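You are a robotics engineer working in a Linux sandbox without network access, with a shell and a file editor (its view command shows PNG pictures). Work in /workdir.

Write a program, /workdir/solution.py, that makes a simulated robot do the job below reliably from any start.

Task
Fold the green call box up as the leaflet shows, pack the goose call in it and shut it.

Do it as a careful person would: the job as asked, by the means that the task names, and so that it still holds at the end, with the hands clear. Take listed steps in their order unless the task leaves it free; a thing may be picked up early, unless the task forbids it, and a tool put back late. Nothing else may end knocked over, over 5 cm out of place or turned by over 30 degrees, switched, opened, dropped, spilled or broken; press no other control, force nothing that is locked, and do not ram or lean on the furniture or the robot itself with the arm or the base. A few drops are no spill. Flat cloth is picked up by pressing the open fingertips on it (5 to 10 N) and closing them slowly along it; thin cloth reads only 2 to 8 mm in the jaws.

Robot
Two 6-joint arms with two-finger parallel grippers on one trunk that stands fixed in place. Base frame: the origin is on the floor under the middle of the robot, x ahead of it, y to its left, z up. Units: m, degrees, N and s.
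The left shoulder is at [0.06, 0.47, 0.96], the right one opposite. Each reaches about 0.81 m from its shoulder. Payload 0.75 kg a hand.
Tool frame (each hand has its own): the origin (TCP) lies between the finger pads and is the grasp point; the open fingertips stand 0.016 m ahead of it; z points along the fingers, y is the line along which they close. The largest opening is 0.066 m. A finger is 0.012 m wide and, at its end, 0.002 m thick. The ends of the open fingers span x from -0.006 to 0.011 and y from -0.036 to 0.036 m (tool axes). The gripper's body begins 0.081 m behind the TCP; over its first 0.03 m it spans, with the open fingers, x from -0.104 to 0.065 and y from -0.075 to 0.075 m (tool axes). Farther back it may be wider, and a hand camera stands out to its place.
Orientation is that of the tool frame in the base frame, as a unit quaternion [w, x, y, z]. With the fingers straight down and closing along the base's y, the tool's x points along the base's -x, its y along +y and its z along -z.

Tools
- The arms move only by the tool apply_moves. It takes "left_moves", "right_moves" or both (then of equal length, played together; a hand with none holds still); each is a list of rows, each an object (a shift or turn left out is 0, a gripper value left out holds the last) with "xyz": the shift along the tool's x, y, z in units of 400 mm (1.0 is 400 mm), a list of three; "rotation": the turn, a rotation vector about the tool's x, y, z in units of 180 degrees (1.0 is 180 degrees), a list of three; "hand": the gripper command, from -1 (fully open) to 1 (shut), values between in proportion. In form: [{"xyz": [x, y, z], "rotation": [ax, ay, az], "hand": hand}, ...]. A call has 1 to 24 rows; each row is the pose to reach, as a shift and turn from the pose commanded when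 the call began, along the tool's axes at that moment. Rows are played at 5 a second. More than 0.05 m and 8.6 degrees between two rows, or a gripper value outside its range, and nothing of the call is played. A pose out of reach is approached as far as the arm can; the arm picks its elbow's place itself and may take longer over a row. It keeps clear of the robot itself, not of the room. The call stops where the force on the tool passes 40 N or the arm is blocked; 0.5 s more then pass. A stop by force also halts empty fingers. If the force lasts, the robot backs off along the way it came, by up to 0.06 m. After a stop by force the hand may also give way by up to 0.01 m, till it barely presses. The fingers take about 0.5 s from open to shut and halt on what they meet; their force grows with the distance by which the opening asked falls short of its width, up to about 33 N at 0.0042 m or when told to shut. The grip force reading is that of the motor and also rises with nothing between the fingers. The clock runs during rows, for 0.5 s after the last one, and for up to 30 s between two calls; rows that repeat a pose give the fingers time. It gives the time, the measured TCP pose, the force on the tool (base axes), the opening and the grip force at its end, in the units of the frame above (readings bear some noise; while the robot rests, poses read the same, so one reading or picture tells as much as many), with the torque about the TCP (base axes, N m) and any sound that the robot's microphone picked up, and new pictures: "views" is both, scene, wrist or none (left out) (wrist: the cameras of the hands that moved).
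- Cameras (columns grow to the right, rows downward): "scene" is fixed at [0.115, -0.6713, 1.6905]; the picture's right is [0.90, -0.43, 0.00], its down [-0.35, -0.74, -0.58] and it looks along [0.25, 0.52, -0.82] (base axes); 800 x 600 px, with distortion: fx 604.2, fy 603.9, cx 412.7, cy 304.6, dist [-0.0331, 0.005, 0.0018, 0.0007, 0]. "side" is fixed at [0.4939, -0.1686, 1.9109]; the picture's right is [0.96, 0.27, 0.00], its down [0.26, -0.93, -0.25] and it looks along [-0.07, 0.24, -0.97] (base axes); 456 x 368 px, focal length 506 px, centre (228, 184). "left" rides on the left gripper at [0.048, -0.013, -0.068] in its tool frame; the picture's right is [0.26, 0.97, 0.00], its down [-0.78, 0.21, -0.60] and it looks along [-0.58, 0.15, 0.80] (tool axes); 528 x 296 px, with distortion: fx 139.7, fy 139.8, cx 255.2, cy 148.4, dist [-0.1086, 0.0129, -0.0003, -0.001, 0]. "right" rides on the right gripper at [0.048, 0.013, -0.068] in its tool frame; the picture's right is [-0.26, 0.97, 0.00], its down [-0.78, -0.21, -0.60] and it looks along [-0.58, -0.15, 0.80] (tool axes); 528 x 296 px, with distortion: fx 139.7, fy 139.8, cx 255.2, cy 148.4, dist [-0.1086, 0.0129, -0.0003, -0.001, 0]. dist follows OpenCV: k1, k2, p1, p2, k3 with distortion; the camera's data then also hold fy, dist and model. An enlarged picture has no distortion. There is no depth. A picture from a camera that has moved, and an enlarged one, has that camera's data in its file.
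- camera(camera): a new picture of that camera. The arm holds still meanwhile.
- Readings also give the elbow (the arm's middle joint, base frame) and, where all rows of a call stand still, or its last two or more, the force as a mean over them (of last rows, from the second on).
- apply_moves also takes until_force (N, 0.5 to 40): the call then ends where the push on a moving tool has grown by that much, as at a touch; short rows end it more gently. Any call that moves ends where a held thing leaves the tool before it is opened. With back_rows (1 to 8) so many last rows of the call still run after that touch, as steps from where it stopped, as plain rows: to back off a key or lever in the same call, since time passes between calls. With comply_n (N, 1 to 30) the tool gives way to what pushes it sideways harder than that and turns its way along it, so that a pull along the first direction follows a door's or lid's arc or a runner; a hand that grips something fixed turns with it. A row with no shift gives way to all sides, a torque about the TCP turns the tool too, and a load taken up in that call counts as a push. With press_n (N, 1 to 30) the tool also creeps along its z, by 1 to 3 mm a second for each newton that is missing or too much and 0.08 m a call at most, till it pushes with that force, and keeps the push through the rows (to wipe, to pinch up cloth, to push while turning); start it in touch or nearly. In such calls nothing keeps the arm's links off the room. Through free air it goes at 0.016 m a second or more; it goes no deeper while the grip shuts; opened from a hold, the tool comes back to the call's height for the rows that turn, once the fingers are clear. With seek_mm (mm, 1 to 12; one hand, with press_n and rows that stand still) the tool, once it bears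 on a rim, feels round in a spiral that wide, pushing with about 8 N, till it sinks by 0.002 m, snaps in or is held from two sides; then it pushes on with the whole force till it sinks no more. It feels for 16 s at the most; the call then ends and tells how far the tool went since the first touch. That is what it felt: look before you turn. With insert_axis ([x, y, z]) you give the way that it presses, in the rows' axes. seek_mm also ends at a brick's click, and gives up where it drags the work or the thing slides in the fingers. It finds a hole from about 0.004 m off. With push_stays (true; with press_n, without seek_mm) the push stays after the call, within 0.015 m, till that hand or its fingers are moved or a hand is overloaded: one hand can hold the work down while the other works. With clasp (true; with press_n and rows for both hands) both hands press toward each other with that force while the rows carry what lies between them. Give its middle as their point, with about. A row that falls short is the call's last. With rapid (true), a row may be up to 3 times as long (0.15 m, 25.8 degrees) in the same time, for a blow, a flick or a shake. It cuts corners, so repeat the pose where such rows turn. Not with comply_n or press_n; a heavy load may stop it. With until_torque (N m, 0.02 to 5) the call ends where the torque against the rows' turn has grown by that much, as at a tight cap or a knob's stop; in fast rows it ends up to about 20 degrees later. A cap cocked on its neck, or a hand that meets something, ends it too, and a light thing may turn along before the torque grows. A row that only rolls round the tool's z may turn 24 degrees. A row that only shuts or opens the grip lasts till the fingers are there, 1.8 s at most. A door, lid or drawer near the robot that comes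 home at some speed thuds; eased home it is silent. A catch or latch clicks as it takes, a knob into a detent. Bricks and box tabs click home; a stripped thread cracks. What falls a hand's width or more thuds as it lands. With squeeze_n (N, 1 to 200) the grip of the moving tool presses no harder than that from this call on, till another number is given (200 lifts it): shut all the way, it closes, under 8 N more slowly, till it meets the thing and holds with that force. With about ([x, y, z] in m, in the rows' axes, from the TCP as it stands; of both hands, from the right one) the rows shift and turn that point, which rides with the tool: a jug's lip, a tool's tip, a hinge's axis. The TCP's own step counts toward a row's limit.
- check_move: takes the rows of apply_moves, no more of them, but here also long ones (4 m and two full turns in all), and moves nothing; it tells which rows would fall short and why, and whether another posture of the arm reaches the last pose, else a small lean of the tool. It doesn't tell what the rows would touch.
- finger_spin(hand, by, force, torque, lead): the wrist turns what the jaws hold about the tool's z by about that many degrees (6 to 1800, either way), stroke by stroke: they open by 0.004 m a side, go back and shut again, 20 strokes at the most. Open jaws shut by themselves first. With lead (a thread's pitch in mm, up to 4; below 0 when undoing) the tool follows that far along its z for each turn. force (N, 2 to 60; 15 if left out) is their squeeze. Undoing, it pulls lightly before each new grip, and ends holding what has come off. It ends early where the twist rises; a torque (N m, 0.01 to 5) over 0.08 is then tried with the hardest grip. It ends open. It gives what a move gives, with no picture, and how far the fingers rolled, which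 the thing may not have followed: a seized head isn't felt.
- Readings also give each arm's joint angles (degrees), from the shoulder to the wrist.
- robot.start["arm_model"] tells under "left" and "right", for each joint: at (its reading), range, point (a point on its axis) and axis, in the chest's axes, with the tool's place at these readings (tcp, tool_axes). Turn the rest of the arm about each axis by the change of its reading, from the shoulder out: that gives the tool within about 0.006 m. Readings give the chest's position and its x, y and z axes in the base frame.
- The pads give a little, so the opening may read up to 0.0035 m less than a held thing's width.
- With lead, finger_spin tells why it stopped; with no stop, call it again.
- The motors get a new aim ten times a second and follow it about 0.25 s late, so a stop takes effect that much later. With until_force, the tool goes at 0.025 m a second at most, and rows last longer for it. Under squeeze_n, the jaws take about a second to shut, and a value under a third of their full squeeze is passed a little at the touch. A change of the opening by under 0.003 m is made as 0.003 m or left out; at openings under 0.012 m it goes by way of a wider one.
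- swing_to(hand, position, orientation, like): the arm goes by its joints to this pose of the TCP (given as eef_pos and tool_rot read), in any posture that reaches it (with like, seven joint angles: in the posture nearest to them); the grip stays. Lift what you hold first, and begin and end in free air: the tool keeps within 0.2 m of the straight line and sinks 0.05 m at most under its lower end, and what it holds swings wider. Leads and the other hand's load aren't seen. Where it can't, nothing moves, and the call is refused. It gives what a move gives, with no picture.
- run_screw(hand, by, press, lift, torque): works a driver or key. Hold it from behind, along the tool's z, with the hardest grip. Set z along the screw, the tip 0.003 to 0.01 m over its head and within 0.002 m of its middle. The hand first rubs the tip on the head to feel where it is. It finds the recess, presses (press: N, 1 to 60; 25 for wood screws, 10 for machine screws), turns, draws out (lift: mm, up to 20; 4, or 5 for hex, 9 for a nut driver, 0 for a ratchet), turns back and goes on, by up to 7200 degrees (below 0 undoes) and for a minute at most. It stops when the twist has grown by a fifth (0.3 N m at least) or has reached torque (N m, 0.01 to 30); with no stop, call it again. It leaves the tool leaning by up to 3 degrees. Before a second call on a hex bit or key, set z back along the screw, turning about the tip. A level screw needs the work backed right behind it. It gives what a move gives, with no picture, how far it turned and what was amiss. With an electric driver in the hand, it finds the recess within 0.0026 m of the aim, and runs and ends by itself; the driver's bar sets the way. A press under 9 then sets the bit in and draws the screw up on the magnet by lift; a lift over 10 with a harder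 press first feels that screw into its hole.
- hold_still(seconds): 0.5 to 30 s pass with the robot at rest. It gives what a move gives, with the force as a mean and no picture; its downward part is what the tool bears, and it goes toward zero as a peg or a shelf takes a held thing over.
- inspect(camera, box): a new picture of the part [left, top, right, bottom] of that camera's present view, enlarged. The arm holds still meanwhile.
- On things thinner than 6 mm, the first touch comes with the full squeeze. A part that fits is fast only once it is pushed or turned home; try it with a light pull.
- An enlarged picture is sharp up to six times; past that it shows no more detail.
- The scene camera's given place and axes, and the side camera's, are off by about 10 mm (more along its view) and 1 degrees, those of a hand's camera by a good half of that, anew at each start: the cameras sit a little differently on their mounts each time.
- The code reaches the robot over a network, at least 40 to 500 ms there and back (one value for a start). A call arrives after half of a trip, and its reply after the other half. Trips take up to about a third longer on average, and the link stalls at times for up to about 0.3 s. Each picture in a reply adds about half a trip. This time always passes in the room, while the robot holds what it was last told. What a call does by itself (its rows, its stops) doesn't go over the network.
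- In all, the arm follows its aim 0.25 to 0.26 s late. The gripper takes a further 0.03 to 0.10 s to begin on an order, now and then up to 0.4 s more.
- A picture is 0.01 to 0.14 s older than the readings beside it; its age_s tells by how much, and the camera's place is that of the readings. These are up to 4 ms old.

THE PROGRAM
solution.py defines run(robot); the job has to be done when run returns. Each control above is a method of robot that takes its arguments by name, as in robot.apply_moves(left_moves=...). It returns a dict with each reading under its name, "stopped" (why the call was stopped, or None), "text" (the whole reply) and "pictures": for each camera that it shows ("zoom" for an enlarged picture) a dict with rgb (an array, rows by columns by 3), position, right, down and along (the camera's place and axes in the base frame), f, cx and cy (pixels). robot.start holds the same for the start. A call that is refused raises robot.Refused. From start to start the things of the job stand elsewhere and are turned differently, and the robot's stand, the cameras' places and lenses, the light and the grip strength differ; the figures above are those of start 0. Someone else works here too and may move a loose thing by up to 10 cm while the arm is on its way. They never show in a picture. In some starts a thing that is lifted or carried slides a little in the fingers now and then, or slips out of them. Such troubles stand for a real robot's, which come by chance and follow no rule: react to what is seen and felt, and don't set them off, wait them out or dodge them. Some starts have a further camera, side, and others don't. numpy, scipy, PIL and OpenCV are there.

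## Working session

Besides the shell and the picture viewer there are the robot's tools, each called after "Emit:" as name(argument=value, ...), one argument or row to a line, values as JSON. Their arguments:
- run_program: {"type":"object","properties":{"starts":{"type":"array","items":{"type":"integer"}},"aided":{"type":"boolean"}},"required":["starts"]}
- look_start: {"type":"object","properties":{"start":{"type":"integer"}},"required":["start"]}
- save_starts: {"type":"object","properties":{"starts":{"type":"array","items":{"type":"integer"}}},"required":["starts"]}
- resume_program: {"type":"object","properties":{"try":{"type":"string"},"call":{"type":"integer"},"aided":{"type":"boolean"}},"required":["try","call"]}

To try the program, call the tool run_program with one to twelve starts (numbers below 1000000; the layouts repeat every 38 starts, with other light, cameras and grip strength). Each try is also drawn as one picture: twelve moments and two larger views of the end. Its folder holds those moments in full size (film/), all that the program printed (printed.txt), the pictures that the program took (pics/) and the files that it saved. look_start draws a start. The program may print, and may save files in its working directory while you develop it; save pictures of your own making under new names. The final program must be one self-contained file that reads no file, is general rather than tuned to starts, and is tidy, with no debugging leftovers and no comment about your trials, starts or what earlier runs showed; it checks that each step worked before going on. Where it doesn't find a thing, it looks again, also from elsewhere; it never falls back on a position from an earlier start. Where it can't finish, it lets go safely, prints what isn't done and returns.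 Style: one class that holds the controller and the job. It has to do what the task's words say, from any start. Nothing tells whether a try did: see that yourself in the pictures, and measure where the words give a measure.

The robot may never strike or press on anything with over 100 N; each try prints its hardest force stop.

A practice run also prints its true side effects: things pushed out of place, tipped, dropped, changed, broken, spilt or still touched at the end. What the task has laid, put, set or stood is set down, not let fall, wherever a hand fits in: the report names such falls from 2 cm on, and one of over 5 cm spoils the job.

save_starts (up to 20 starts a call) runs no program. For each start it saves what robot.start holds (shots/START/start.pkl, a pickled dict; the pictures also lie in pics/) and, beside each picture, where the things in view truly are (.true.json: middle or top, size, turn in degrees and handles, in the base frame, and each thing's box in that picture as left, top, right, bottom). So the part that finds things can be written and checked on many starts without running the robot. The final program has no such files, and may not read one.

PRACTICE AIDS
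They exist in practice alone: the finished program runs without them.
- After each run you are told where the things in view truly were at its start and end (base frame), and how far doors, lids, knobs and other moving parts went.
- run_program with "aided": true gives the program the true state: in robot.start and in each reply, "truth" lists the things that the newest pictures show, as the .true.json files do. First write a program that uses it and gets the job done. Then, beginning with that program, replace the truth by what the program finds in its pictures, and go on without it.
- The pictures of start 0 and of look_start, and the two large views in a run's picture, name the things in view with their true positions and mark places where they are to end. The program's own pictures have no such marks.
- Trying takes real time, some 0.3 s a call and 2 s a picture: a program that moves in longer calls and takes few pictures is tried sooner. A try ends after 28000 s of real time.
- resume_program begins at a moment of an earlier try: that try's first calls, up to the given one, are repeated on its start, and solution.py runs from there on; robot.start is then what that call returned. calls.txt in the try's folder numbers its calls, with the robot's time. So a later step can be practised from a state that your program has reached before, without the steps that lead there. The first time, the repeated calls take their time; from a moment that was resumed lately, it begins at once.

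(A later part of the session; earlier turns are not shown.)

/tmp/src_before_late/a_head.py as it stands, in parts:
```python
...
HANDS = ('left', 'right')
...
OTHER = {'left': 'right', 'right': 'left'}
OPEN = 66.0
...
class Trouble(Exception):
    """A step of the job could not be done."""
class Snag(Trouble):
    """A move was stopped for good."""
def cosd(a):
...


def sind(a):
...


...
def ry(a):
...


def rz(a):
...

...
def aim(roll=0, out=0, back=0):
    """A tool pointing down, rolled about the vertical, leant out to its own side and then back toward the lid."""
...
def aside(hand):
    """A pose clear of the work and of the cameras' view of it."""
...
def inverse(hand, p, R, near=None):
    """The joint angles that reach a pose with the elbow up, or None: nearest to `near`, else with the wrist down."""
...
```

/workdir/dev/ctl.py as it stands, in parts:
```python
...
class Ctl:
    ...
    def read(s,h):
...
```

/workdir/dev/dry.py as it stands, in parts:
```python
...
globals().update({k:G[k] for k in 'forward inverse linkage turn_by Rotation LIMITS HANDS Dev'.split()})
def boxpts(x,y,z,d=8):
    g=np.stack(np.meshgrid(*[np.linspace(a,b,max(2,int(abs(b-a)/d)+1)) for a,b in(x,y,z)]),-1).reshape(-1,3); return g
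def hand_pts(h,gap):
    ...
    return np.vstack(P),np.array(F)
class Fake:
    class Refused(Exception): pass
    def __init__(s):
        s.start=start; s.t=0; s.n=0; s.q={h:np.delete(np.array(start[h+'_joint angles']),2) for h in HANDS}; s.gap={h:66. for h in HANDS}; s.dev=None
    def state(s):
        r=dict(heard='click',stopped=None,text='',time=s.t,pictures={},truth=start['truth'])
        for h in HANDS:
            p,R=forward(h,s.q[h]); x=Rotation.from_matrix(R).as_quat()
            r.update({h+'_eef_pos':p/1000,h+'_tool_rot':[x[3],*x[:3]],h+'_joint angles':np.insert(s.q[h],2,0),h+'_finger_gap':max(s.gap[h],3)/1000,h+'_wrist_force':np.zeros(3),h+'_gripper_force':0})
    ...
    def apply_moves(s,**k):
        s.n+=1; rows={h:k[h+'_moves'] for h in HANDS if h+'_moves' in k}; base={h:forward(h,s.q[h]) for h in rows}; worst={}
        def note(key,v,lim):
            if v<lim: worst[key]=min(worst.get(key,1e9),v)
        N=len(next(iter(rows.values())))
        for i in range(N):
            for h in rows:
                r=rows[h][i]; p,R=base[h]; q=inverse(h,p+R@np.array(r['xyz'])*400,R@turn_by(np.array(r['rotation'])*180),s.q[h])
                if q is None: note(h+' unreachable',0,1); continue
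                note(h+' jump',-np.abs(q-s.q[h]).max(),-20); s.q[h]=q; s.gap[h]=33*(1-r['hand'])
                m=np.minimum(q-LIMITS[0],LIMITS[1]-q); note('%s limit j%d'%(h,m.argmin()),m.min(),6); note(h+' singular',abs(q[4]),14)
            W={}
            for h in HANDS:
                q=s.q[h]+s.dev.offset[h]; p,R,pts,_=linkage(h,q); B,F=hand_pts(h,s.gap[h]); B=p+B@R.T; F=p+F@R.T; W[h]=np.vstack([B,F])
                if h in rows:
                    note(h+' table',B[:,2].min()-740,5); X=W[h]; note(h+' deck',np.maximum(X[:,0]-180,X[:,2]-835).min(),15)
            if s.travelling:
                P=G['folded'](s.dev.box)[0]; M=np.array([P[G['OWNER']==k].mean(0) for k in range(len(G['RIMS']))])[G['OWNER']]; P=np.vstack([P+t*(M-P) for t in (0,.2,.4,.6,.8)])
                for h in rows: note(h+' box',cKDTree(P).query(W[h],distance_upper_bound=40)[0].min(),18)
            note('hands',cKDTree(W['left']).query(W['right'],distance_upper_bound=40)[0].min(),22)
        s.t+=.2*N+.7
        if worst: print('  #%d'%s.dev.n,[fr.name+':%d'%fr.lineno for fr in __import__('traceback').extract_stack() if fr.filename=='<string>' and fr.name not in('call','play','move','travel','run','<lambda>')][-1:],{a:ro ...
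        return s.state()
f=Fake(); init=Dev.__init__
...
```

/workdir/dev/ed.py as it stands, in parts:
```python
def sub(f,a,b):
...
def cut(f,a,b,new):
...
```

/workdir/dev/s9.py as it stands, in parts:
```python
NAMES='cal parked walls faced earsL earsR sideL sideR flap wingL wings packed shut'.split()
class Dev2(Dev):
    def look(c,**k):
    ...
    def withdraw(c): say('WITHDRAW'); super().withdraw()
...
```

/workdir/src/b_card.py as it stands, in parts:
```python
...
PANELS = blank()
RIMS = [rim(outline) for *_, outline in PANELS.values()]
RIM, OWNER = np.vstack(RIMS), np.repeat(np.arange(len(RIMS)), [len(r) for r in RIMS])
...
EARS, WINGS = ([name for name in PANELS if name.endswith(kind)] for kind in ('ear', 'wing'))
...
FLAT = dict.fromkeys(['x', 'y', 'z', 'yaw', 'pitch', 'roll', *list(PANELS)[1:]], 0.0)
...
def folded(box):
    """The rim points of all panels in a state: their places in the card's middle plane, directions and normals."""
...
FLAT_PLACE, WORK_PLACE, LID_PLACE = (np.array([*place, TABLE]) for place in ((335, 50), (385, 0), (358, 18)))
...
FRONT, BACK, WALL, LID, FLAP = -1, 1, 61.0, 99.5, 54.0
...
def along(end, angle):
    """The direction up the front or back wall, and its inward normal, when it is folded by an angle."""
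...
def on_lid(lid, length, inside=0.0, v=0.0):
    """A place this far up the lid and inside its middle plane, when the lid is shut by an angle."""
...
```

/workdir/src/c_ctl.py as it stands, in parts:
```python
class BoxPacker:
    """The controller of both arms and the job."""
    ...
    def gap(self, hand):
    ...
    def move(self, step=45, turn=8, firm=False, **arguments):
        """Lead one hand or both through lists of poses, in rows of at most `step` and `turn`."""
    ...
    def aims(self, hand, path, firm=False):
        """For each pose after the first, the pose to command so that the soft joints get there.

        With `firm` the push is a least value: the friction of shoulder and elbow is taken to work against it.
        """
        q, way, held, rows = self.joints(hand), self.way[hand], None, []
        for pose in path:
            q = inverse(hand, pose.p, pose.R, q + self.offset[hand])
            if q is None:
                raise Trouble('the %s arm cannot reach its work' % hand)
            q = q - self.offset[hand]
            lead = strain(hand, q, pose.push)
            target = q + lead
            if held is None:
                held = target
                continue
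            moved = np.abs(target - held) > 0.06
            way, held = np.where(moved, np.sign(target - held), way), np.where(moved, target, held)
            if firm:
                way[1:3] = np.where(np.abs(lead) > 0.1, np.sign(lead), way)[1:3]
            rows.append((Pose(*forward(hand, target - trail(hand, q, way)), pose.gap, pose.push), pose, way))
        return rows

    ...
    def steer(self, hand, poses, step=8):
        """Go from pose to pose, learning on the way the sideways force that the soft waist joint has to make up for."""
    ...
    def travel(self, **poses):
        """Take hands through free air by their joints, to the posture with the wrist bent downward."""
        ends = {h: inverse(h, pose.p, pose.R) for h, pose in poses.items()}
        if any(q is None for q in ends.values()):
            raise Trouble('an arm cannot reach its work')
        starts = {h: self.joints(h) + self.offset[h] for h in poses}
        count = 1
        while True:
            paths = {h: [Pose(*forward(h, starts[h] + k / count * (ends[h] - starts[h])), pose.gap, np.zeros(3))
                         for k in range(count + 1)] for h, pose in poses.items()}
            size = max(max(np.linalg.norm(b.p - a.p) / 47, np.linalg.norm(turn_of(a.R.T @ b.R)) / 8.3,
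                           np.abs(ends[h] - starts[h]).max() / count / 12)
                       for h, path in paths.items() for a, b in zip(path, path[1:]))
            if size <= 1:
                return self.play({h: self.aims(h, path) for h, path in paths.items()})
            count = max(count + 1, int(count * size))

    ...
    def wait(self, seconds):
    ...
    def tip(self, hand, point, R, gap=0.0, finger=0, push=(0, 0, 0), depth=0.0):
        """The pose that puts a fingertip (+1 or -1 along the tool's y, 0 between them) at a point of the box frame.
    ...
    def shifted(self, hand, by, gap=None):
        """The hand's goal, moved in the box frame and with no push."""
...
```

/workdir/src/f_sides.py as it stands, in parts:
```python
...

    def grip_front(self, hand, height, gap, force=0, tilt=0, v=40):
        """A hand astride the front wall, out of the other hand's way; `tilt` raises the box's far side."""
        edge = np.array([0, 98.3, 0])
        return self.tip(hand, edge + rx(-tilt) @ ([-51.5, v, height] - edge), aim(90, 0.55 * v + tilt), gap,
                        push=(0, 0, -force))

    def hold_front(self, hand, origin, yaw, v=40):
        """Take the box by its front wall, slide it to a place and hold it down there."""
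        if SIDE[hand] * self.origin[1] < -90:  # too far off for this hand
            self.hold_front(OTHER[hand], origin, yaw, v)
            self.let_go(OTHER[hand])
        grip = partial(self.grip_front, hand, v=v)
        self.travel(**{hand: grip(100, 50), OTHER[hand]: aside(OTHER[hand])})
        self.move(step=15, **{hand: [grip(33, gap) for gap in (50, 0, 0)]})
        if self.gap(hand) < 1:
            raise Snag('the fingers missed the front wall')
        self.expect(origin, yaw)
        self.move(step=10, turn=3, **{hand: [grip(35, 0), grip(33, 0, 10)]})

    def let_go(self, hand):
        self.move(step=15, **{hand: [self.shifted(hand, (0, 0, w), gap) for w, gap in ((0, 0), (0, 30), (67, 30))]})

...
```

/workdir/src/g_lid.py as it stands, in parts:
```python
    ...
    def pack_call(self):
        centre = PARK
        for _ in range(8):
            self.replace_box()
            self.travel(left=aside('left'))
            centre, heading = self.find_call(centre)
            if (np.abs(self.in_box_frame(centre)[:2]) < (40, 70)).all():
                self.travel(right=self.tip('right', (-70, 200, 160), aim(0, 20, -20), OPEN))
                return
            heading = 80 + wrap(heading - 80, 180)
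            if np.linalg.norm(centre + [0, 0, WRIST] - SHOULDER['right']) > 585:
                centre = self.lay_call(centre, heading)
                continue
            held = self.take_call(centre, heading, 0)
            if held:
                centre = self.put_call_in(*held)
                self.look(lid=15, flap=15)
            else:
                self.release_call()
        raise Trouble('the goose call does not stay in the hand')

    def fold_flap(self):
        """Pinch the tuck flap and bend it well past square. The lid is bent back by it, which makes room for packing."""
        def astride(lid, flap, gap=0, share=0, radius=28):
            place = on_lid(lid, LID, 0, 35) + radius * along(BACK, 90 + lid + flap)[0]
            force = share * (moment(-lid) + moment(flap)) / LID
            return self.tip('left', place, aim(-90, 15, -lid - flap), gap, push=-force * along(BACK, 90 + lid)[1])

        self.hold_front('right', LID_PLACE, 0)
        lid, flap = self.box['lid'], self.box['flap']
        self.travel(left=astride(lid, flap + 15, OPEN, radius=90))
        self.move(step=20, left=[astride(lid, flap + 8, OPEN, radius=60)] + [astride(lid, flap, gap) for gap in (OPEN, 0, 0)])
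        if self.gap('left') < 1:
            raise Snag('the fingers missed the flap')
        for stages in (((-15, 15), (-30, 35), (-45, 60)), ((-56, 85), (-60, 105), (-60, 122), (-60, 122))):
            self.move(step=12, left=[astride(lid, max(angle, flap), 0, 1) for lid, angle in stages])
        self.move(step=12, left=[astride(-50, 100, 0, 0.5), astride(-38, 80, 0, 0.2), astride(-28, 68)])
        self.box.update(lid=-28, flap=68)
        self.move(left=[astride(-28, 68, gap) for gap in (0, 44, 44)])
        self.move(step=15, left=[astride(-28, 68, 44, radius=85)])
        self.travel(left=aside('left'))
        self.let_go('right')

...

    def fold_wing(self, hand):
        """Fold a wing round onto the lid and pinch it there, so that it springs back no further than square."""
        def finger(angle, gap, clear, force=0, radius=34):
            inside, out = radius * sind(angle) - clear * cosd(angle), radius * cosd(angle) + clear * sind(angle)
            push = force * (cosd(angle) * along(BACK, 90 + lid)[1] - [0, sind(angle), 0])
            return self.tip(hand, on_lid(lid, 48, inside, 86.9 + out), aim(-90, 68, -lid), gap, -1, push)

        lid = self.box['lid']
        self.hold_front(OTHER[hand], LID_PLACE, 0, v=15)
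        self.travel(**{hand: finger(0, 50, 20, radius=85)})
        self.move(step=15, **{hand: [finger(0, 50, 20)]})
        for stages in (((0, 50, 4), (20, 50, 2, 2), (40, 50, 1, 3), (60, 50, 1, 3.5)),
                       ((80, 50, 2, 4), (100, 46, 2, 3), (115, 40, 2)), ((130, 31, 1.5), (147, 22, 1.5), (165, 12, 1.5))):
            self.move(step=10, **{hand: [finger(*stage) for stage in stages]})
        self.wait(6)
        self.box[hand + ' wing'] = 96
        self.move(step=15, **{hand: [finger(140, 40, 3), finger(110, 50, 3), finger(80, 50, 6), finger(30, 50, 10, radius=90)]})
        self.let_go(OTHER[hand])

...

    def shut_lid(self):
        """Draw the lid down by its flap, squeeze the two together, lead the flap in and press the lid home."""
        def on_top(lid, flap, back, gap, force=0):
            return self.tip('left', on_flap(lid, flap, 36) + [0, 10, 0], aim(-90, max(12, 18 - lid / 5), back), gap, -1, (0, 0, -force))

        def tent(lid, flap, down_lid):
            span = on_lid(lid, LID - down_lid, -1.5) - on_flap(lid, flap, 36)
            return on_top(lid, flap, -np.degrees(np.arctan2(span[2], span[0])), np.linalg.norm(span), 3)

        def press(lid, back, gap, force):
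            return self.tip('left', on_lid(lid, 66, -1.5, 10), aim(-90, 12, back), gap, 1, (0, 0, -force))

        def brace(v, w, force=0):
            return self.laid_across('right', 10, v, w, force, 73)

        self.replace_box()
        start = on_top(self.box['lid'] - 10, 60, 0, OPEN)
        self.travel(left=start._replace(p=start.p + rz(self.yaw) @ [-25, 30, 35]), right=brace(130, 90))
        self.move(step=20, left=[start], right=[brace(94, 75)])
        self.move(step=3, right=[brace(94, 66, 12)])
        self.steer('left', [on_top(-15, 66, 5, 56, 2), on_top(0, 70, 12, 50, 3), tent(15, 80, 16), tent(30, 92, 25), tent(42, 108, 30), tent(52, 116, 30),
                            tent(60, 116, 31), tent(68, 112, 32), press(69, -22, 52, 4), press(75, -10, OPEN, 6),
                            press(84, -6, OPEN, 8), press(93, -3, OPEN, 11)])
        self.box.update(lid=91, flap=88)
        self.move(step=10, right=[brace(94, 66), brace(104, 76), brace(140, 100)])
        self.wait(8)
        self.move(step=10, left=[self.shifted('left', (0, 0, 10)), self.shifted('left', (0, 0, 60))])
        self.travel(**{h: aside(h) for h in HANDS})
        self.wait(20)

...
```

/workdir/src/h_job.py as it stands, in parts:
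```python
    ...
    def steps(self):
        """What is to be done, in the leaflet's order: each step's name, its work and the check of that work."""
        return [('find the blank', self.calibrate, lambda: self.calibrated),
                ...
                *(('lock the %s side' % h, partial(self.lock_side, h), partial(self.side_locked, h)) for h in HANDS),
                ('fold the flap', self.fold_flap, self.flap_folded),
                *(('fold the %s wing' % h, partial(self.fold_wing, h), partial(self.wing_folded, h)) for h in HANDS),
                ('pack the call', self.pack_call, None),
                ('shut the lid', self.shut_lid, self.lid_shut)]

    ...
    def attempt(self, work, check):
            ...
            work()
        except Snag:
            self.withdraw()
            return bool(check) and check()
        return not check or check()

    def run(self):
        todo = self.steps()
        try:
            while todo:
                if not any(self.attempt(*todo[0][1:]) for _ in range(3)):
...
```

```bash
cd /workdir && ls runs/077_start72 runs/077_start72/film | head -40; for n in 63 66; do echo $n; sed -n '/== sideR/,/== wings/p' runs/076_start$n/out.txt | cut -c1-210 | head -42; done
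```

```text
runs/077_start72:
calls.txt
film
film.png
log.pkl
marks.pkl
out.txt
pics
pics.pkl
printed.txt
solution.py

runs/077_start72/film:
00_0s.png
01_36s.png
02_67s.png
03_102s.png
04_142s.png
05_189s.png
06_256s.png
07_335s.png
08_443s.png
09_521s.png
10_561s.png
11_597s.png
63
== sideR call 269 t=556
#270 L[25 23 249] e[-2 -2 1] F[-7 16 -5] R[-138 361 203] e[-2 -1 -1] |
#271 L[49 26 188] e[-2 1 -1] g1.9 | B=90 Lid=0 T=9 box=(401,-1,742,11)
#272 L[51 25 189] e[0 -0 -0] g1.9 F[-12 14 -4] | box=(386,-4,742,0)
#273 R[55 165 146] e[1 -0 -0] |
#274 R[52 70 122] e[-1 -2 -0] g1.9 | Lid=-1 T=10 box=(385,-4,743,0,1)
#275 L[42 25 180] e[-1 0 2] g1.9 R[56 69 121] e[-4 -3 -1] g1.9 | Lid=-3 T=55 box=(384,-3,743,0,1)
#276 L[45 24 163] e[1 -1 3] g1.9 R[62 69 120] e[-2 -4 -1] g1.9 | Lid=-6 T=100 box=(383,-3,744,0,3)
#277 L[31 23 178] e[-0 -2 1] g1.9 R[51 70 121] e[-3 -2 -1] g1.9 | Lid=-2 T=60 box=(383,-4,742,1)
#278 R[55 164 145] e[0 -1 -0] | Lid=0 T=58 box=(387,-5,742,1,1)
#279 L[30 23 176] e[-1 -2 -0] g1.9 | Lid=3 T=59 box=(387,-4,743,1,2)
#280 R[73 172 117] e[-0 0 0] | Lid=8 T=58 box=(387,-4,745,1,5)
#281 R[73 120 116] e[-1 -1 -0] | Lid=28 T=50 box=(389,-4,756,1,16)
#282 R[30 111 116] e[4 5 -2] | B=88 Lid=24 Rw=57 Rt=93 T=51 box=(388,-4,753,1,13)
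#283 R[23 75 116] e[1 1 -2] | B=89 Lid=31 Rw=115 T=49 box=(390,-4,757,1,17)
#284 R[51 63 116] e[8 8 -2] | Lid=33 Rw=168 box=(388,0,759,-1,20)
#285 | Lid=34 Rw=166 T=48 box=(388,0,760,-1,21)
#286 R[17 171 117] e[-0 1 -1] | Lid=38 Rw=97 T=47 box=(389,0,761,-1,23)
#287 L[33 25 180] e[2 -1 4] | Lid=7 T=50 box=(399,-3,741,-1)
#288 L[-18 26 205] e[-1 1 -2] |
#289 L[-48 381 204] e[-0 1 0] |
#290 L[-17 245 199] e[-0 0 -1] R[-19 183 222] e[-1 -1 -1] |
  look 0.84 [-3.6 2.1 0.5] {'right back ear': (85, 90, 1)}
== wingR call 294 t=609
#295 L[-61 382 206] e[1 1 2] R[-14 22 220] e[0 -2 0] |
#296 R[34 23 181] e[1 -2 1] g1.9 | Lid=5 T=45 box=(407,1,745,1,2)
#297 R[34 23 180] e[1 -2 0] g1.9 | B=90 Lid=6 T=44 box=(371,21,745,1,2)
#298 R[26 21 172] e[-5 -4 -5] g1.9 | Lid=18 T=45 box=(371,19,745,2,4)
#299 L[73 172 115] e[-1 0 -2] | Lid=21 T=44 box=(372,19,746,2,5)
#300 L[74 121 116] e[1 -0 -0] | Lid=22 box=(372,19,747,2,6)
#301 L[24 106 118] e[-1 -1 -0] | Lw=64 box=(372,18,747,2,6)
#302 L[23 76 117] e[1 2 -2] | B=89 Li=86 Lw=120 Lid=23 T=43
#303 L[51 62 116] e[8 8 -2] | Lw=169 Lid=25 T=44 box=(375,14,749,2,9)
#304 | Lid=26 T=43 box=(375,13,750,2,9)
#305 L[18 171 119] e[0 1 0] | Lw=100 Lid=27 box=(375,13,750,2,10)
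#306 R[31 24 181] e[-1 -1 5] | B=90 Lid=10 T=47 box=(377,16,741,2)
#307 R[-18 26 207] e[-1 1 -0] |
#308 R[-22 397 204] e[-1 -1 -0] |
#309 L[-19 204 222] e[-1 1 -1] R[-17 226 200] e[-1 1 -0] |
  look 0.86 [-2.9 1.8 -0.0] {'right back ear': (85, 90, 1)}
== wings call 313 t=651
66
== sideR call 251 t=481
#252 L[26 24 248] e[-1 -1 0] F[-6 16 -5] R[-146 361 202] e[-2 -0 -2] |
#253 L[58 25 190] e[2 -0 0] g1.9 | Lid=-1 box=(398,-1,742,11)
#254 L[58 26 190] e[2 1 -0] g1.9 F[-16 17 0] | B=90 box=(383,-5,742,0)
#255 R[55 166 145] e[0 1 -1] | box=(383,-6,741,0)
#256 R[56 72 122] e[2 -0 -0] g1.9 | box=(383,-6,742,-1)
#257 L[44 24 181] e[1 -1 2] g2.0 R[61 72 122] e[1 -0 -0] g2.0 | Lid=-2 T=55 box=(381,-6,744,0,2)
#258 L[45 24 163] e[0 -1 3] g1.9 R[64 72 121] e[0 -0 -0] g2.0 | Lid=-7 T=99 box=(380,-6,743,0,2)
#259 L[32 24 178] e[0 -1 1] g1.9 R[53 72 122] e[-0 -0 -1] g1.9 | Lid=-2 T=60 box=(380,-6,742,0)
#260 R[56 164 145] e[1 -1 -1] | Lid=-1 T=58 box=(382,-6,742,0)
#261 L[32 24 177] e[0 -1 -0] g2.2 | Lid=1 T=61 box=(382,-6,742,0,1)
#262 R[72 173 116] e[-1 1 -1] | Lid=28 T=52 box=(385,-6,757,0,17)
#263 R[74 122 116] e[1 1 -1] | Lid=35 Rw=1 T=48 box=(386,-6,760,0,21)
#264 R[37 117 118] e[11 11 0] F[16 2 -8] | Lid=28 Rbe=91 Rfe=91 Rw=45 T=51 box=(385,-6,755,-1,15)
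#265 R[25 78 116] e[3 3 -2] | B=89 Lid=34 Rbe=90 Rfe=90 Rw=108 T=48 box=(386,-4,760,-1,21)
#266 R[55 66 115] e[11 12 -3] | Lid=38 Rw=160 T=49 box=(384,2,764,-2,27)
#267 | Lid=40 box=(384,2,765,-2,28)
#268 R[17 170 118] e[-0 -0 0] | Lid=43 Rw=94 T=47 box=(385,2,766,-2,29)
#269 L[35 26 180] e[3 1 3] | Lid=12 T=50 box=(391,-1,741,-3)
#270 L[-17 25 206] e[-0 0 -1] |
#271 L[-46 380 204] e[1 -0 -0] |
#272 L[-14 245 199] e[0 -0 -1] R[-16 184 222] e[1 1 -1] |
  look 0.78 [3.8 3.1 0.4] {'front': (97, 90, 2)}
== wingR call 276 t=532
#277 L[-72 375 205] e[2 0 1] R[-57 24 197] e[-1 -1 -1] |
#278 R[2 24 171] e[2 -1 1] g1.9 | B=90 Lid=15 T=51 box=(392,0,742,-3)
#279 R[34 23 182] e[-1 -2 0] g1.9 | Lid=10 T=39 box=(371,15,743,-1,1)
#280 R[27 24 169] e[-5 -1 -7] g2.0 | Lid=33 T=37 box=(380,16,751,-1,11)
#281 L[74 173 115] e[0 1 -2] | Lid=34 box=(381,15,751,-1,11)
#282 L[75 123 115] e[1 2 -1] | Lw=3 box=(381,15,752,-1,11)
#283 L[35 115 117] e[9 9 -1] F[14 3 -8] | B=88 Lw=48 Lid=27 T=41 box=(382,15,745,1,4)
#284 L[27 79 117] e[5 5 -2] | B=89 Lw=110 Lid=34 T=36 box=(383,14,750,1,9)
#285 L[60 70 117] e[16 16 -1] | Lw=165 box=(387,10,750,2,10) stopped in row 3 (left hand): the held thing left the tool; the commanded pose is now the measured one
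#286 | Lid=33 box=(387,10,750,2,9)
#287 |
#288 R[31 29 167] e[0 4 -9] g2.1 | Lid=34 T=37 box=(387,10,750,2,10)
#289 L[60 70 116] e[16 16 -1] | Lw=166 Lid=35 T=36 box=(388,10,751,2,10)
#290 | Lid=36
#291 L[17 170 118] e[0 0 -0] | Lw=99 Lid=37 T=33 box=(389,12,750,2,10)
#292 R[31 24 179] e[-0 -1 3] | B=90 Lid=15 T=40 box=(386,16,741,3)
#293 R[-17 25 206] e[-0 -0 -0] |
#294 R[-20 398 204] e[1 0 -0] |
```

```bash
cd /workdir && cat > /tmp/e.py <<'P'
exec(open('/workdir/dev/ed.py').read())
s=open('/workdir/src/g_lid.py').read()
i=s.index('    def fold_flap'); j=s.index('    def fold_wing'); k=s.index('    def shut_lid')
flap=s[i:j]
wing='''    def turn_wing(self, hand, lid):
        """Pinch a wing from above and turn it in. If it were pushed, the soft lid would give way instead."""
        def astride(angle, gap=0, length=64):
            return self.tip(hand, on_lid(lid, length, 32 * sind(angle), 86.9 + 32 * cosd(angle)), aim(angle - 90, 0, -lid), gap)

        first = max(0, self.box[hand + ' wing'])
        self.travel(**{hand: astride(first, OPEN, 120)})
        self.move(step=15, **{hand: [astride(first, gap) for gap in (OPEN, 0, 0)]})
        if self.gap(hand) < 1:
            raise Snag('the fingers missed the wing')
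        self.move(**{hand: [astride(angle) for angle in np.linspace(first, 108, 8)[1:]]})
        self.move(**{hand: [astride(angle) for angle in (108, 92, 76, 60)]})
        self.move(step=15, **{hand: [astride(60, 24), astride(60, 24), astride(60, 24, 100)]})
        self.move(**{hand: [self.shifted(hand, (0, 70, 10))]})

    def squeeze_wing(self, hand, lid):
        """From the side, push the wing on round and squeeze it onto the lid: it then springs back to square."""
        def finger(angle, gap, clear=1.5, force=0):
            inside, out = 32 * sind(angle) - clear * cosd(angle), 32 * cosd(angle) + clear * sind(angle)
            return self.tip(hand, on_lid(lid, 50, inside, 86.9 + out), aim(-90, 68, -lid), gap, -1, (0, -force, 0))

        self.travel(**{hand: finger(85, 44, 85)})
        self.move(step=15, **{hand: [finger(80, 44, 35), finger(80, 42, 2, 3)]})
        for stages in (((100, 39, 2, 4), (115, 35, 2, 3)), ((130, 29, 1.5, 2), (147, 21), (165, 12))):
            self.move(step=10, **{hand: [finger(*stage) for stage in stages]})
        self.wait(6)
        self.move(step=15, **{hand: [finger(140, 38, 3), finger(110, 46, 3), finger(85, 46, 6), finger(85, 46, 85)]})

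    def fold_wing(self, hand):
        self.hold_front(OTHER[hand], LID_PLACE, 0)
        if self.box[hand + ' wing'] < 45:
            self.turn_wing(hand, self.box['lid'])
        self.squeeze_wing(hand, self.box['lid'])
        self.box[hand + ' wing'] = 96
        self.let_go(OTHER[hand])

    def wing_folded(self, hand):
        self.look(**{'lid': 15, 'flap': 15, hand + ' wing': 90})
        return self.box[hand + ' wing'] > 70

'''
open('/workdir/src/g_lid.py','w').write(s[:i]+wing+flap+s[k:])
sub('h_job.py',"""                ('fold the flap', self.fold_flap, self.flap_folded),
                *(('fold the %s wing' % h, partial(self.fold_wing, h), partial(self.wing_folded, h)) for h in HANDS),
""","""                *(('fold the %s wing' % h, partial(self.fold_wing, h), partial(self.wing_folded, h)) for h in HANDS),
                ('fold the flap', self.fold_flap, self.flap_folded),
""")
P
python3 /tmp/e.py; sed -i 's/sideR flap wingL wings packed/sideR wingL wings flap packed/' dev/s9.py; F=2 python3 dev/mk.py s9.py && python3 dev/dry.py 1 | sed -n '/== sideR/,$p'
```

```text
== sideR call 168 t=444
== wingL call 185 t=488
  #185 ['hold_front:1042'] {'left box': 11}
  #201 ['survey:758'] {'left box': 8}
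== wings call 202 t=531
  #202 ['hold_front:1042'] {'right box': 10}
  #208 ['fold_flap:1329'] {'left jump': -25}
== flap call 215 t=560
== packed call 227 t=590
  #229 ['shut_lid:1360'] {'right table': -4}
== shut call 248 t=650
The box is folded, packed and shut.
time 650 calls 248
```

```bash
cd /workdir && python3 - <<'P'
s=open('dev/dry.py').read()
s=s.replace("W[h]=np.vstack([B,F])\n","W[h]=np.vstack([B,F]); W[h+'B']=B\n")
s=s.replace("""            note('hands',""","""            elif s.dev.box['right outer']>80:
                P=G['folded'](s.dev.box)[0]; M=np.array([P[G['OWNER']==k].mean(0) for k in range(len(G['RIMS']))])[G['OWNER']]; P=np.vstack([P+t*(M-P) for t in (0,.2,.4,.6,.8)])
                for h in rows: note(h+' body',cKDTree(P).query(W[h+'B'],distance_upper_bound=40)[0].min(),14)
            note('hands',""")
open('dev/dry.py','w').write(s)
P
sed -i "s/self.hold_front(OTHER\[hand\], LID_PLACE, 0)/self.hold_front(OTHER[hand], LID_PLACE, 0, v=15)/; s/self.hold_front('right', LID_PLACE, 0)/self.hold_front('right', LID_PLACE, 0, v=15)/" src/g_lid.py;  F=2 python3 dev/mk.py s9.py && python3 dev/dry.py 1 | sed -n '/== sideL/,$p'
```

```text
== sideL call 148 t=401
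  #157 ['lead:1068'] {'right jump': -21}
  #161 ['seat_tab:1106'] {'right body': 3}
== sideR call 168 t=444
  #170 ['hold_front:1047'] {'right body': 1}
  #172 ['turn_wing:1282'] {'left body': 8}
  #173 ['turn_wing:1285'] {'left body': 1}
  #174 ['turn_wing:1286'] {'left body': 1}
  #179 ['squeeze_wing:1299'] {'left body': 14}
  #180 ['squeeze_wing:1299'] {'left body': 2}
  #182 ['squeeze_wing:1301'] {'left body': 13}
== wingL call 185 t=488
  #185 ['hold_front:1042'] {'left box': 7}
  #189 ['turn_wing:1282'] {'right body': 7}
  #190 ['turn_wing:1285'] {'right body': 2}
  #191 ['turn_wing:1286'] {'right body': 2}
  #196 ['squeeze_wing:1299'] {'right body': 13}
  #197 ['squeeze_wing:1299'] {'right body': 1}
  #199 ['squeeze_wing:1301'] {'right body': 13}
  #201 ['survey:758'] {'left box': 8}
== wings call 202 t=532
  #202 ['hold_front:1042'] {'right box': 6}
  #208 ['fold_flap:1329'] {'left body': 1, 'left jump': -25, 'hands': 1}
  #209 ['fold_flap:1330'] {'left body': 2, 'hands': 2}
  #210 ['fold_flap:1332'] {'hands': 4}
  #211 ['fold_flap:1333'] {'hands': 13}
== flap call 215 t=562
  #221 ['carry:1197'] {'right body': 10}
  #222 ['put_call_in:1244'] {'right body': 10}
== packed call 227 t=591
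  #229 ['shut_lid:1360'] {'right table': -4}
  #232 ['steer:643'] {'left body': 6}
== shut call 248 t=652
The box is folded, packed and shut.
time 652 calls 248
```

```bash
cd /workdir && cat > dev/st.py <<'P'
# static clearance checks
import numpy as np, re
from scipy.spatial import cKDTree
src=''.join(open('/workdir/src/'+f).read() for f in sorted(__import__('os').listdir('/workdir/src')) if f.endswith('.py')); exec(src)
d=open('/workdir/dev/dry.py').read(); exec(d[d.index('def boxpts'):d.index('class Fake')])
c=BoxPacker.__new__(BoxPacker); c.box={**FLAT,'x':358,'y':18,'z':740,'front':90,'back':90,**dict.fromkeys(EARS,90)}
for h in HANDS: c.box.update({h+' outer':90,h+' top':94,h+' inner':86})
def pts(h,P): B,F=hand_pts(h,P.gap); return P.p+B@P.R.T,P.p+F@P.R.T
def card(only=None,**st):
    P=folded({**c.box,**{k.replace('_',' '):v for k,v in st.items()}})[0]; M=np.array([P[OWNER==k].mean(0) for k in range(len(RIMS))])[OWNER]; keep=np.array([only is None or any(o in list(PANELS)[k] for o in only) for k in OWNER])
    return np.vstack([(P+t*(M-P))[keep] for t in np.arange(0,1,.1)])
def dist(A,B): return round(cKDTree(A).query(B)[0].min())
def fmt(v): return '['+' '.join('%.0f'%x for x in v)+']'
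P
cat > /tmp/t.py <<'P'
exec(open('/workdir/dev/st.py').read())
for roll,out,v,hv in((-90,15,35,15),(90,15,35,15),(90,15,45,15),(90,10,45,20),(90,15,40,22),(90,5,45,22)):
    H=c.grip_front('right',33,0,v=hv); print(roll,out,v,hv,'hold vs wings',dist(card(['wing'],left_wing=103,right_wing=103),np.vstack(pts('right',H))))
    q=None
    for lid,flap in((0,15),(0,0),(-15,15),(-30,35),(-45,60),(-56,85),(-60,105),(-60,122),(-28,68)):
        P=c.tip('left',on_lid(lid,LID,0,v)+28*along(BACK,90+lid+flap)[0],aim(roll,out,-lid-flap),0); q=inverse('left',P.p,P.R,q); B,F=pts('left',P)
        print('  ',lid,flap,fmt(q),'hands',dist(np.vstack(pts('right',H)),np.vstack([B,F])),'body',dist(card(lid=lid,flap=flap,left_wing=103,right_wing=103),B),'wing',dist(card(['wing'],lid=lid,flap=flap,left_wing=103),F))
P
python3 /tmp/t.py
```

```text
-90 15 35 15 hold vs wings 22
   0 15 [52 24 82 -3 54 -39] hands 20 body 54 wing 58
   0 0 [46 32 67 11 71 -47] hands 53 body 54 wing 58
   -15 15 [44 36 60 11 74 -48] hands 56 body 54 wing 58
   -30 35 [44 37 61 8 69 -49] hands 60 body 54 wing 54
   -45 60 [45 35 69 0 55 -47] hands 58 body 54 wing 43
   -56 85 [49 31 82 -18 37 -34] hands 36 body 54 wing 22
   -60 105 [54 30 94 -61 27 6] hands 4 body 44 wing 12
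   -60 122 [58 34 101 -105 37 48] hands 1 body 34 wing 5
   -28 68 [56 23 95 -44 33 -8] hands 2 body 54 wing 37
90 15 35 15 hold vs wings 22
   0 15 [51 23 83 -2 53 140] hands 41 body 54 wing 58
   0 0 [46 31 69 11 70 133] hands 57 body 54 wing 58
   -15 15 [44 35 62 11 73 131] hands 60 body 54 wing 58
   -30 35 [43 36 62 8 68 131] hands 64 body 54 wing 54
   -45 60 [45 34 71 0 54 133] hands 61 body 54 wing 43
   -56 85 [48 31 83 -18 36 146] hands 56 body 54 wing 22
   -60 105 [53 30 95 -62 26 187] hands 24 body 43 wing 12
   -60 122 [58 33 102 -106 37 229] hands 18 body 34 wing 5
   -28 68 [56 23 96 -44 32 172] hands 29 body 54 wing 37
90 15 45 15 hold vs wings 22
   0 15 [50 22 85 -2 52 139] hands 46 body 56 wing 51
   0 0 [45 29 71 11 69 132] hands 66 body 56 wing 52
   -15 15 [43 34 65 12 72 130] hands 70 body 56 wing 51
   -30 35 [43 35 65 8 67 130] hands 72 body 56 wing 47
   -45 60 [44 32 73 1 53 132] hands 70 body 56 wing 38
   -56 85 [48 30 85 -17 35 145] hands 59 body 56 wing 18
   -60 105 [52 29 97 -63 25 188] hands 31 body 45 wing 4
   -60 122 [57 32 104 -108 37 231] hands 23 body 34 wing 1
   -28 68 [55 21 98 -44 31 172] hands 36 body 57 wing 33
90 10 45 20 hold vs wings 12
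   0 15 [52 24 81 -6 58 143] hands 51 body 58 wing 52
   0 0 [46 32 66 7 75 135] hands 73 body 58 wing 53
   -15 15 [44 36 59 7 78 133] hands 77 body 58 wing 52
   -30 35 [44 37 59 4 73 133] hands 79 body 58 wing 48
   -45 60 [46 35 68 -4 59 136] hands 75 body 58 wing 39
   -56 85 [49 32 81 -22 42 150] hands 58 body 58 wing 20
   -60 105 [54 31 93 -59 33 185] hands 31 body 46 wing 8
   -60 122 [59 34 101 -98 41 223] hands 24 body 36 wing 2
   -28 68 [57 23 94 -44 38 173] hands 42 body 58 wing 35
90 15 40 22 hold vs wings 9
   0 15 [51 22 84 -2 52 140] hands 58 body 55 wing 54
   0 0 [45 30 70 11 70 132] hands 79 body 55 wing 55
   -15 15 [43 34 63 11 72 131] hands 86 body 55 wing 54
   -30 35 [43 35 64 8 67 130] hands 87 body 55 wing 50
   -45 60 [45 33 72 1 54 132] hands 82 body 55 wing 41
   -56 85 [48 30 84 -17 36 146] hands 61 body 55 wing 19
   -60 105 [53 29 96 -63 26 188] hands 38 body 43 wing 8
   -60 122 [57 33 103 -107 37 230] hands 28 body 34 wing 2
   -28 68 [55 22 97 -44 31 172] hands 50 body 55 wing 35
90 5 45 22 hold vs wings 9
   0 15 [53 27 76 -10 65 146] hands 51 body 59 wing 53
   0 0 [48 35 60 3 81 137] hands 72 body 59 wing 54
   -15 15 [46 40 52 4 84 136] hands 76 body 59 wing 53
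   -30 35 [46 41 53 -0 79 135] hands 78 body 59 wing 49
   -45 60 [47 38 63 -8 66 139] hands 73 body 59 wing 41
   -56 85 [51 34 77 -25 49 153] hands 57 body 59 wing 22
   -60 105 [56 33 89 -56 40 183] hands 27 body 49 wing 11
   -60 122 [60 36 97 -90 46 216] hands 21 body 40 wing 5
   -28 68 [58 26 90 -44 46 173] hands 41 body 59 wing 36
```

```bash
cd /workdir && cat > /tmp/t.py <<'P'
exec(open('/workdir/dev/st.py').read())
for roll,out,v,hv in((-90,15,38,18),(-90,10,42,18),(-90,20,35,18)):
    H=c.grip_front('right',33,0,v=hv); print(roll,out,v,hv,'hold vs wings',dist(card(['wing'],left_wing=103,right_wing=103),np.vstack(pts('right',H))))
    q=None
    for lid,flap in((0,0),(-20,20),(-40,45),(-60,75),(-70,95),(-72,110),(-72,122),(-80,122),(-90,122),(-60,90),(-48,68),(-40,66),(-34,65)):
        P=c.tip('left',on_lid(lid,LID,0,v)+28*along(BACK,90+lid+flap)[0],aim(roll,out,-lid-flap),0); q=inverse('left',P.p,P.R,q); B,F=pts('left',P)
        print('  ',lid,flap,fmt(q),'hands',dist(np.vstack(pts('right',H)),np.vstack([B,F])),'body',dist(card(lid=lid,flap=flap,left_wing=103,right_wing=103),B),'wing',dist(card(['wing'],lid=lid,flap=flap,left_wing=103),F))
    for r in (55,85):
        P=c.tip('left',on_lid(lid,LID,0,v)+r*along(BACK,90+lid+flap)[0],aim(roll,out,-lid-flap),44); print('   off',r,dist(np.vstack(pts('right',H)),np.vstack(pts('left',P))))
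P
python3 /tmp/t.py
```

```text
-90 15 38 18 hold vs wings 16
   0 0 [46 31 68 11 70 -47] hands 56 body 55 wing 56
   -20 20 [43 37 59 11 74 -49] hands 70 body 55 wing 55
   -40 45 [43 39 58 8 69 -50] hands 77 body 55 wing 49
   -60 75 [44 38 68 1 54 -48] hands 76 body 55 wing 29
   -70 95 [46 35 78 -11 39 -40] hands 59 body 52 wing 13
   -72 110 [50 33 89 -41 27 -13] hands 26 body 40 wing 7
   -72 122 [54 34 96 -82 27 26] hands 6 body 35 wing 3
   -80 122 [51 35 91 -57 24 3] hands 19 body 35 wing 3
   -90 122 [48 37 84 -27 28 -26] hands 45 body 35 wing 3
   -60 90 [49 32 83 -19 35 -32] hands 37 body 54 wing 16
   -48 68 [46 32 75 -5 48 -44] hands 58 body 55 wing 35
   -40 66 [49 28 82 -13 42 -36] hands 32 body 55 wing 37
   -34 65 [52 25 88 -22 37 -28] hands 12 body 55 wing 38
   off 55 11
   off 85 32
-90 10 42 18 hold vs wings 16
   0 0 [47 33 63 7 76 -44] hands 53 body 57 wing 55
   -20 20 [44 40 54 7 80 -46] hands 67 body 57 wing 53
   -40 45 [44 42 53 4 75 -47] hands 74 body 57 wing 47
   -60 75 [45 40 64 -4 59 -45] hands 73 body 57 wing 30
   -70 95 [48 37 75 -16 45 -36] hands 60 body 55 wing 14
   -72 110 [52 34 86 -42 34 -12] hands 28 body 44 wing 9
   -72 122 [55 35 93 -74 33 20] hands 11 body 38 wing 2
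   -80 122 [53 36 88 -54 31 1] hands 24 body 38 wing 2
   -90 122 [49 39 81 -30 34 -22] hands 43 body 38 wing 2
   -60 90 [50 33 80 -24 42 -28] hands 40 body 57 wing 17
   -48 68 [48 34 71 -9 54 -40] hands 58 body 57 wing 36
   -40 66 [51 30 79 -17 48 -33] hands 32 body 57 wing 37
   -34 65 [53 27 84 -26 44 -25] hands 12 body 57 wing 38
   off 55 12
   off 85 25
-90 20 35 18 hold vs wings 16
   0 0 [45 29 73 16 65 -50] hands 61 body 52 wing 57
   -20 20 [42 35 64 16 68 -52] hands 74 body 52 wing 56
   -40 45 [41 37 63 13 63 -54] hands 80 body 52 wing 49
   -60 75 [43 36 72 7 48 -53] hands 80 body 52 wing 28
   -70 95 [45 34 81 -4 33 -47] hands 58 body 48 wing 12
   -72 110 [49 32 92 -39 20 -15] hands 23 body 37 wing 6
   -72 122 [52 33 99 -93 21 36] hands 5 body 31 wing 3
   -80 122 [50 34 94 -62 17 6] hands 15 body 31 wing 3
   -90 122 [47 36 87 -21 21 -32] hands 42 body 31 wing 3
   -60 90 [47 30 86 -14 29 -38] hands 36 body 51 wing 15
   -48 68 [45 31 79 1 42 -49] hands 59 body 52 wing 34
   -40 66 [48 27 86 -8 36 -42] hands 34 body 52 wing 36
   -34 65 [50 24 91 -18 31 -33] hands 14 body 52 wing 37
   off 55 14
   off 85 38
```

```bash
cd /workdir && cat > /tmp/t.py <<'P'
exec(open('/workdir/dev/st.py').read())
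lid=-2
for L in (50,56):
  for angle,gap,clear in((85,44,85),(80,42,2),(115,35,2),(147,21,1.5),(165,12,1.5)):
    inside, out = 32 * sind(angle) - clear * cosd(angle), 32 * cosd(angle) + clear * sind(angle)
    P=c.tip('left', on_lid(lid, L, inside, 86.9 + out), aim(-90, 68, -lid), gap, -1); B,F=pts('left',P)
    print(L,angle,fmt(inverse('left',P.p,P.R)),dist(card(lid=lid,left_wing=angle),B),B[:,2].min()-740,dist(np.vstack(pts('right',c.grip_front('right',33,0,v=15))),np.vstack([B,F])))
for L in (64,68):
  for angle in (0,45,90,100,108):
    P=c.tip('left', on_lid(lid, L, 32 * sind(angle), 86.9 + 32 * cosd(angle)), aim(angle - 90, 0, -lid), 0); B,F=pts('left',P)
    print(L,angle,fmt(inverse('left',P.p,P.R)),dist(card(lid=lid,left_wing=angle),B),dist(card(['lid','flap'],lid=lid),F),dist(np.vstack(pts('right',c.grip_front('right',33,0,v=15))),np.vstack([B,F])))
    P=c.tip('right', on_lid(lid, L, 32 * sind(angle), 86.9 + 32 * cosd(angle)), aim(angle - 90, 0, -lid), 0); print('    ',fmt(inverse('right',P.p,P.R)))
P
python3 /tmp/t.py
```

```text
50 85 [13 30 118 88 65 -143] 157 86.19453640386007 153
50 80 [25 32 114 97 59 -141] 76 86.4631424579959 79
50 115 [27 33 112 98 57 -140] 60 86.53924199600772 65
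50 147 [29 34 109 99 56 -138] 45 86.39403807734743 66
50 165 [29 34 108 99 56 -137] 41 86.2385483677574 72
56 85 [13 29 118 87 65 -142] 158 92.19088136597463 153
56 80 [25 31 114 96 58 -140] 78 92.45948742011046 79
56 115 [27 32 112 98 57 -139] 60 92.53558695812228 65
56 147 [29 33 110 98 56 -137] 46 92.39038303946211 66
56 165 [29 34 108 98 55 -136] 42 92.23489332987197 73
64 0 [43 32 78 1 72 -47] 19 11 57
     [46 37 69 1 76 -44]
64 45 [45 30 81 2 71 -0] 17 9 51
     [48 35 72 2 74 3]
64 90 [48 32 78 2 72 47] 10 5 32
     [51 37 68 2 76 50]
64 100 [48 33 76 2 72 58] 1 1 40
     [51 38 66 2 77 61]
64 108 [48 33 75 2 73 66] 2 3 45
     [51 39 65 2 77 69]
68 0 [43 32 77 1 72 -47] 21 11 58
     [46 37 68 1 76 -44]
68 45 [45 30 80 2 71 -0] 19 9 51
     [48 35 71 2 75 3]
68 90 [48 32 77 2 72 47] 10 5 32
     [51 37 67 2 77 50]
68 100 [48 32 76 2 73 58] 1 2 40
     [51 38 66 2 77 61]
68 108 [48 33 75 2 74 66] 1 2 45
     [51 39 64 2 78 69]
```

```bash
cd /workdir && cat > /tmp/e.py <<'P'
exec(open('/workdir/dev/ed.py').read())
sub('g_lid.py',"""            return self.tip(hand, on_lid(lid, length, 32 * sind(angle), 86.9 + 32 * cosd(angle)), aim(angle - 90, 0, -lid), gap)
""","""            R = ry(-lid) @ rz(angle) @ aim(-90, 10)
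            return self.tip(hand, on_lid(lid, length, 30 * sind(angle), 86.9 + 30 * cosd(angle)), R, gap)
""")
cut('g_lid.py',"        for stages in (((-15, 15)","        self.travel(left=aside('left'))\n        self.let_go('right')","""        for stages in (((-20, 20), (-40, 45), (-60, 72)), ((-76, 95), (-86, 112), (-86, 121), (-86, 121))):
            self.move(step=12, left=[astride(lid, max(angle, flap), 0, 1) for lid, angle in stages])
        self.move(step=12, left=[astride(-72, 100, 0, 0.5), astride(-58, 80, 0, 0.2), astride(-46, 67)])
        self.box.update(lid=-46, flap=67)
        self.move(left=[astride(-46, 67, gap) for gap in (0, 44, 44)])
        self.move(step=15, left=[astride(-46, 67, 44, radius=85)])
""")
sub('f_sides.py',"""        self.travel(**{hand: grip(100, 50), OTHER[hand]: aside(OTHER[hand])})
        self.move(step=15, **{hand: [grip(33, gap) for gap in (50, 0, 0)]})
""","""        self.travel(**{hand: grip(125, 50, ahead=30), OTHER[hand]: aside(OTHER[hand])})
        self.move(step=15, **{hand: [grip(80, 50), *(grip(33, gap) for gap in (50, 0, 0))]})
""")
sub('f_sides.py',"""tilt=0, v=40):
        \"\"\"A hand astride""","""tilt=0, v=40, ahead=0):
        \"\"\"A hand astride""")
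sub('f_sides.py',"([-51.5, v, height] - edge)","([-51.5 - ahead, v, height] - edge)")
sub('f_sides.py',"""        self.move(step=15, **{hand: [self.shifted(hand, (0, 0, w), gap) for w, gap in ((0, 0), (0, 30), (67, 30))]})""",
"""        stages = ((0, 0, 0), (0, 0, 30), (0, 45, 30), (-30, 90, 30))
        self.move(step=15, **{hand: [self.shifted(hand, (u, 0, w), gap) for u, w, gap in stages]})""")
sub('g_lid.py',"on_lid(lid, LID, 0, 35)","on_lid(lid, LID, 0, 34)")
P
python3 /tmp/e.py; F=2 python3 dev/mk.py s9.py && python3 dev/dry.py 1 | sed -n '/== earsR/,$p'
```

```text
== earsR call 124 t=351
  #137 ['lead:1069'] {'left jump': -21}
== sideL call 148 t=402
  #157 ['lead:1069'] {'right jump': -21}
  #161 ['seat_tab:1107'] {'right body': 3}
== sideR call 168 t=446
  #170 ['hold_front:1047'] {'right body': 1}
  #173 ['turn_wing:1287'] {'left body': 9}
  #174 ['turn_wing:1288'] {'left body': 9}
  #179 ['squeeze_wing:1301'] {'left body': 14}
  #180 ['squeeze_wing:1301'] {'left body': 2}
  #182 ['squeeze_wing:1303'] {'left body': 13}
== wingL call 185 t=491
  #190 ['turn_wing:1287'] {'right body': 8}
  #191 ['turn_wing:1288'] {'right body': 8}
  #196 ['squeeze_wing:1301'] {'right body': 13}
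  #197 ['squeeze_wing:1301'] {'right body': 1}
  #199 ['squeeze_wing:1303'] {'right body': 13}
== wings call 202 t=536
  #207 ['fold_flap:1331'] {'left body': 2}
  #208 ['fold_flap:1331'] {'left body': 1}
  #209 ['fold_flap:1332'] {'left body': 1}
== flap call 215 t=567
  #221 ['carry:1198'] {'right body': 13}
  #222 ['put_call_in:1245'] {'right body': 13}
== packed call 227 t=597
  #227 ['shut_lid:1360'] {'left box': 11}
  #229 ['shut_lid:1362'] {'right table': -4}
  #232 ['steer:643'] {'left body': 12}
== shut call 248 t=659
The box is folded, packed and shut.
time 659 calls 248
```

```bash
cd /workdir && cat > /tmp/e.py <<'P'
exec(open('/workdir/dev/ed.py').read())
sub('g_lid.py',"rz(self.yaw) @ [-25, 30, 35]","rz(self.yaw) @ [10, 30, 50]")
sub('g_lid.py',"self.steer('left', [on_top(-15, 66, 5, 56, 2), on_top(0, 70, 12, 50, 3), tent(15, 80, 16), tent(30, 92, 25), tent(42, 108, 30), tent(52, 116, 30),\n                            tent(60, 116, 31), tent(68, 112, 32), press(69, -22, 52, 4), press(75, -10, OPEN, 6),\n                            press(84, -6, OPEN, 8), press(93, -3, OPEN, 11)])",
"self.steer('left', [on_top(-35, 66, 0, OPEN, 1), on_top(-17, 68, 5, 56, 2), on_top(0, 72, 12, 50, 3),\n                            tent(15, 80, 16), tent(30, 92, 25), tent(42, 108, 30), tent(52, 116, 30), tent(60, 116, 31),\n                            tent(68, 112, 32), press(69, -22, 52, 4), press(75, -10, OPEN, 6), press(84, -6, OPEN, 8),\n                            press(93, -3, OPEN, 11)])")
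sub('c_ctl.py',"raise Trouble('the %s arm cannot reach its work' % hand)","raise Snag('the %s arm cannot reach its work' % hand)")
sub('c_ctl.py',"raise Trouble('an arm cannot reach its work')","raise Snag('an arm cannot reach its work')")
sub('h_job.py',"""            work()
        except Snag:
            self.withdraw()
            return bool(check) and check()
        return not check or check()
""","""            work()
            return not check or check()
        except Snag:
            self.withdraw()
            return bool(check) and check()
""")
P
python3 /tmp/e.py; F=2 python3 dev/mk.py s9.py && python3 dev/dry.py 1 | sed -n '/== packed/,$p'
```

```text
== packed call 227 t=597
  #229 ['shut_lid:1362'] {'right table': -4}
  #233 ['steer:643'] {'left body': 12}
== shut call 249 t=659
The box is folded, packed and shut.
time 659 calls 249
```

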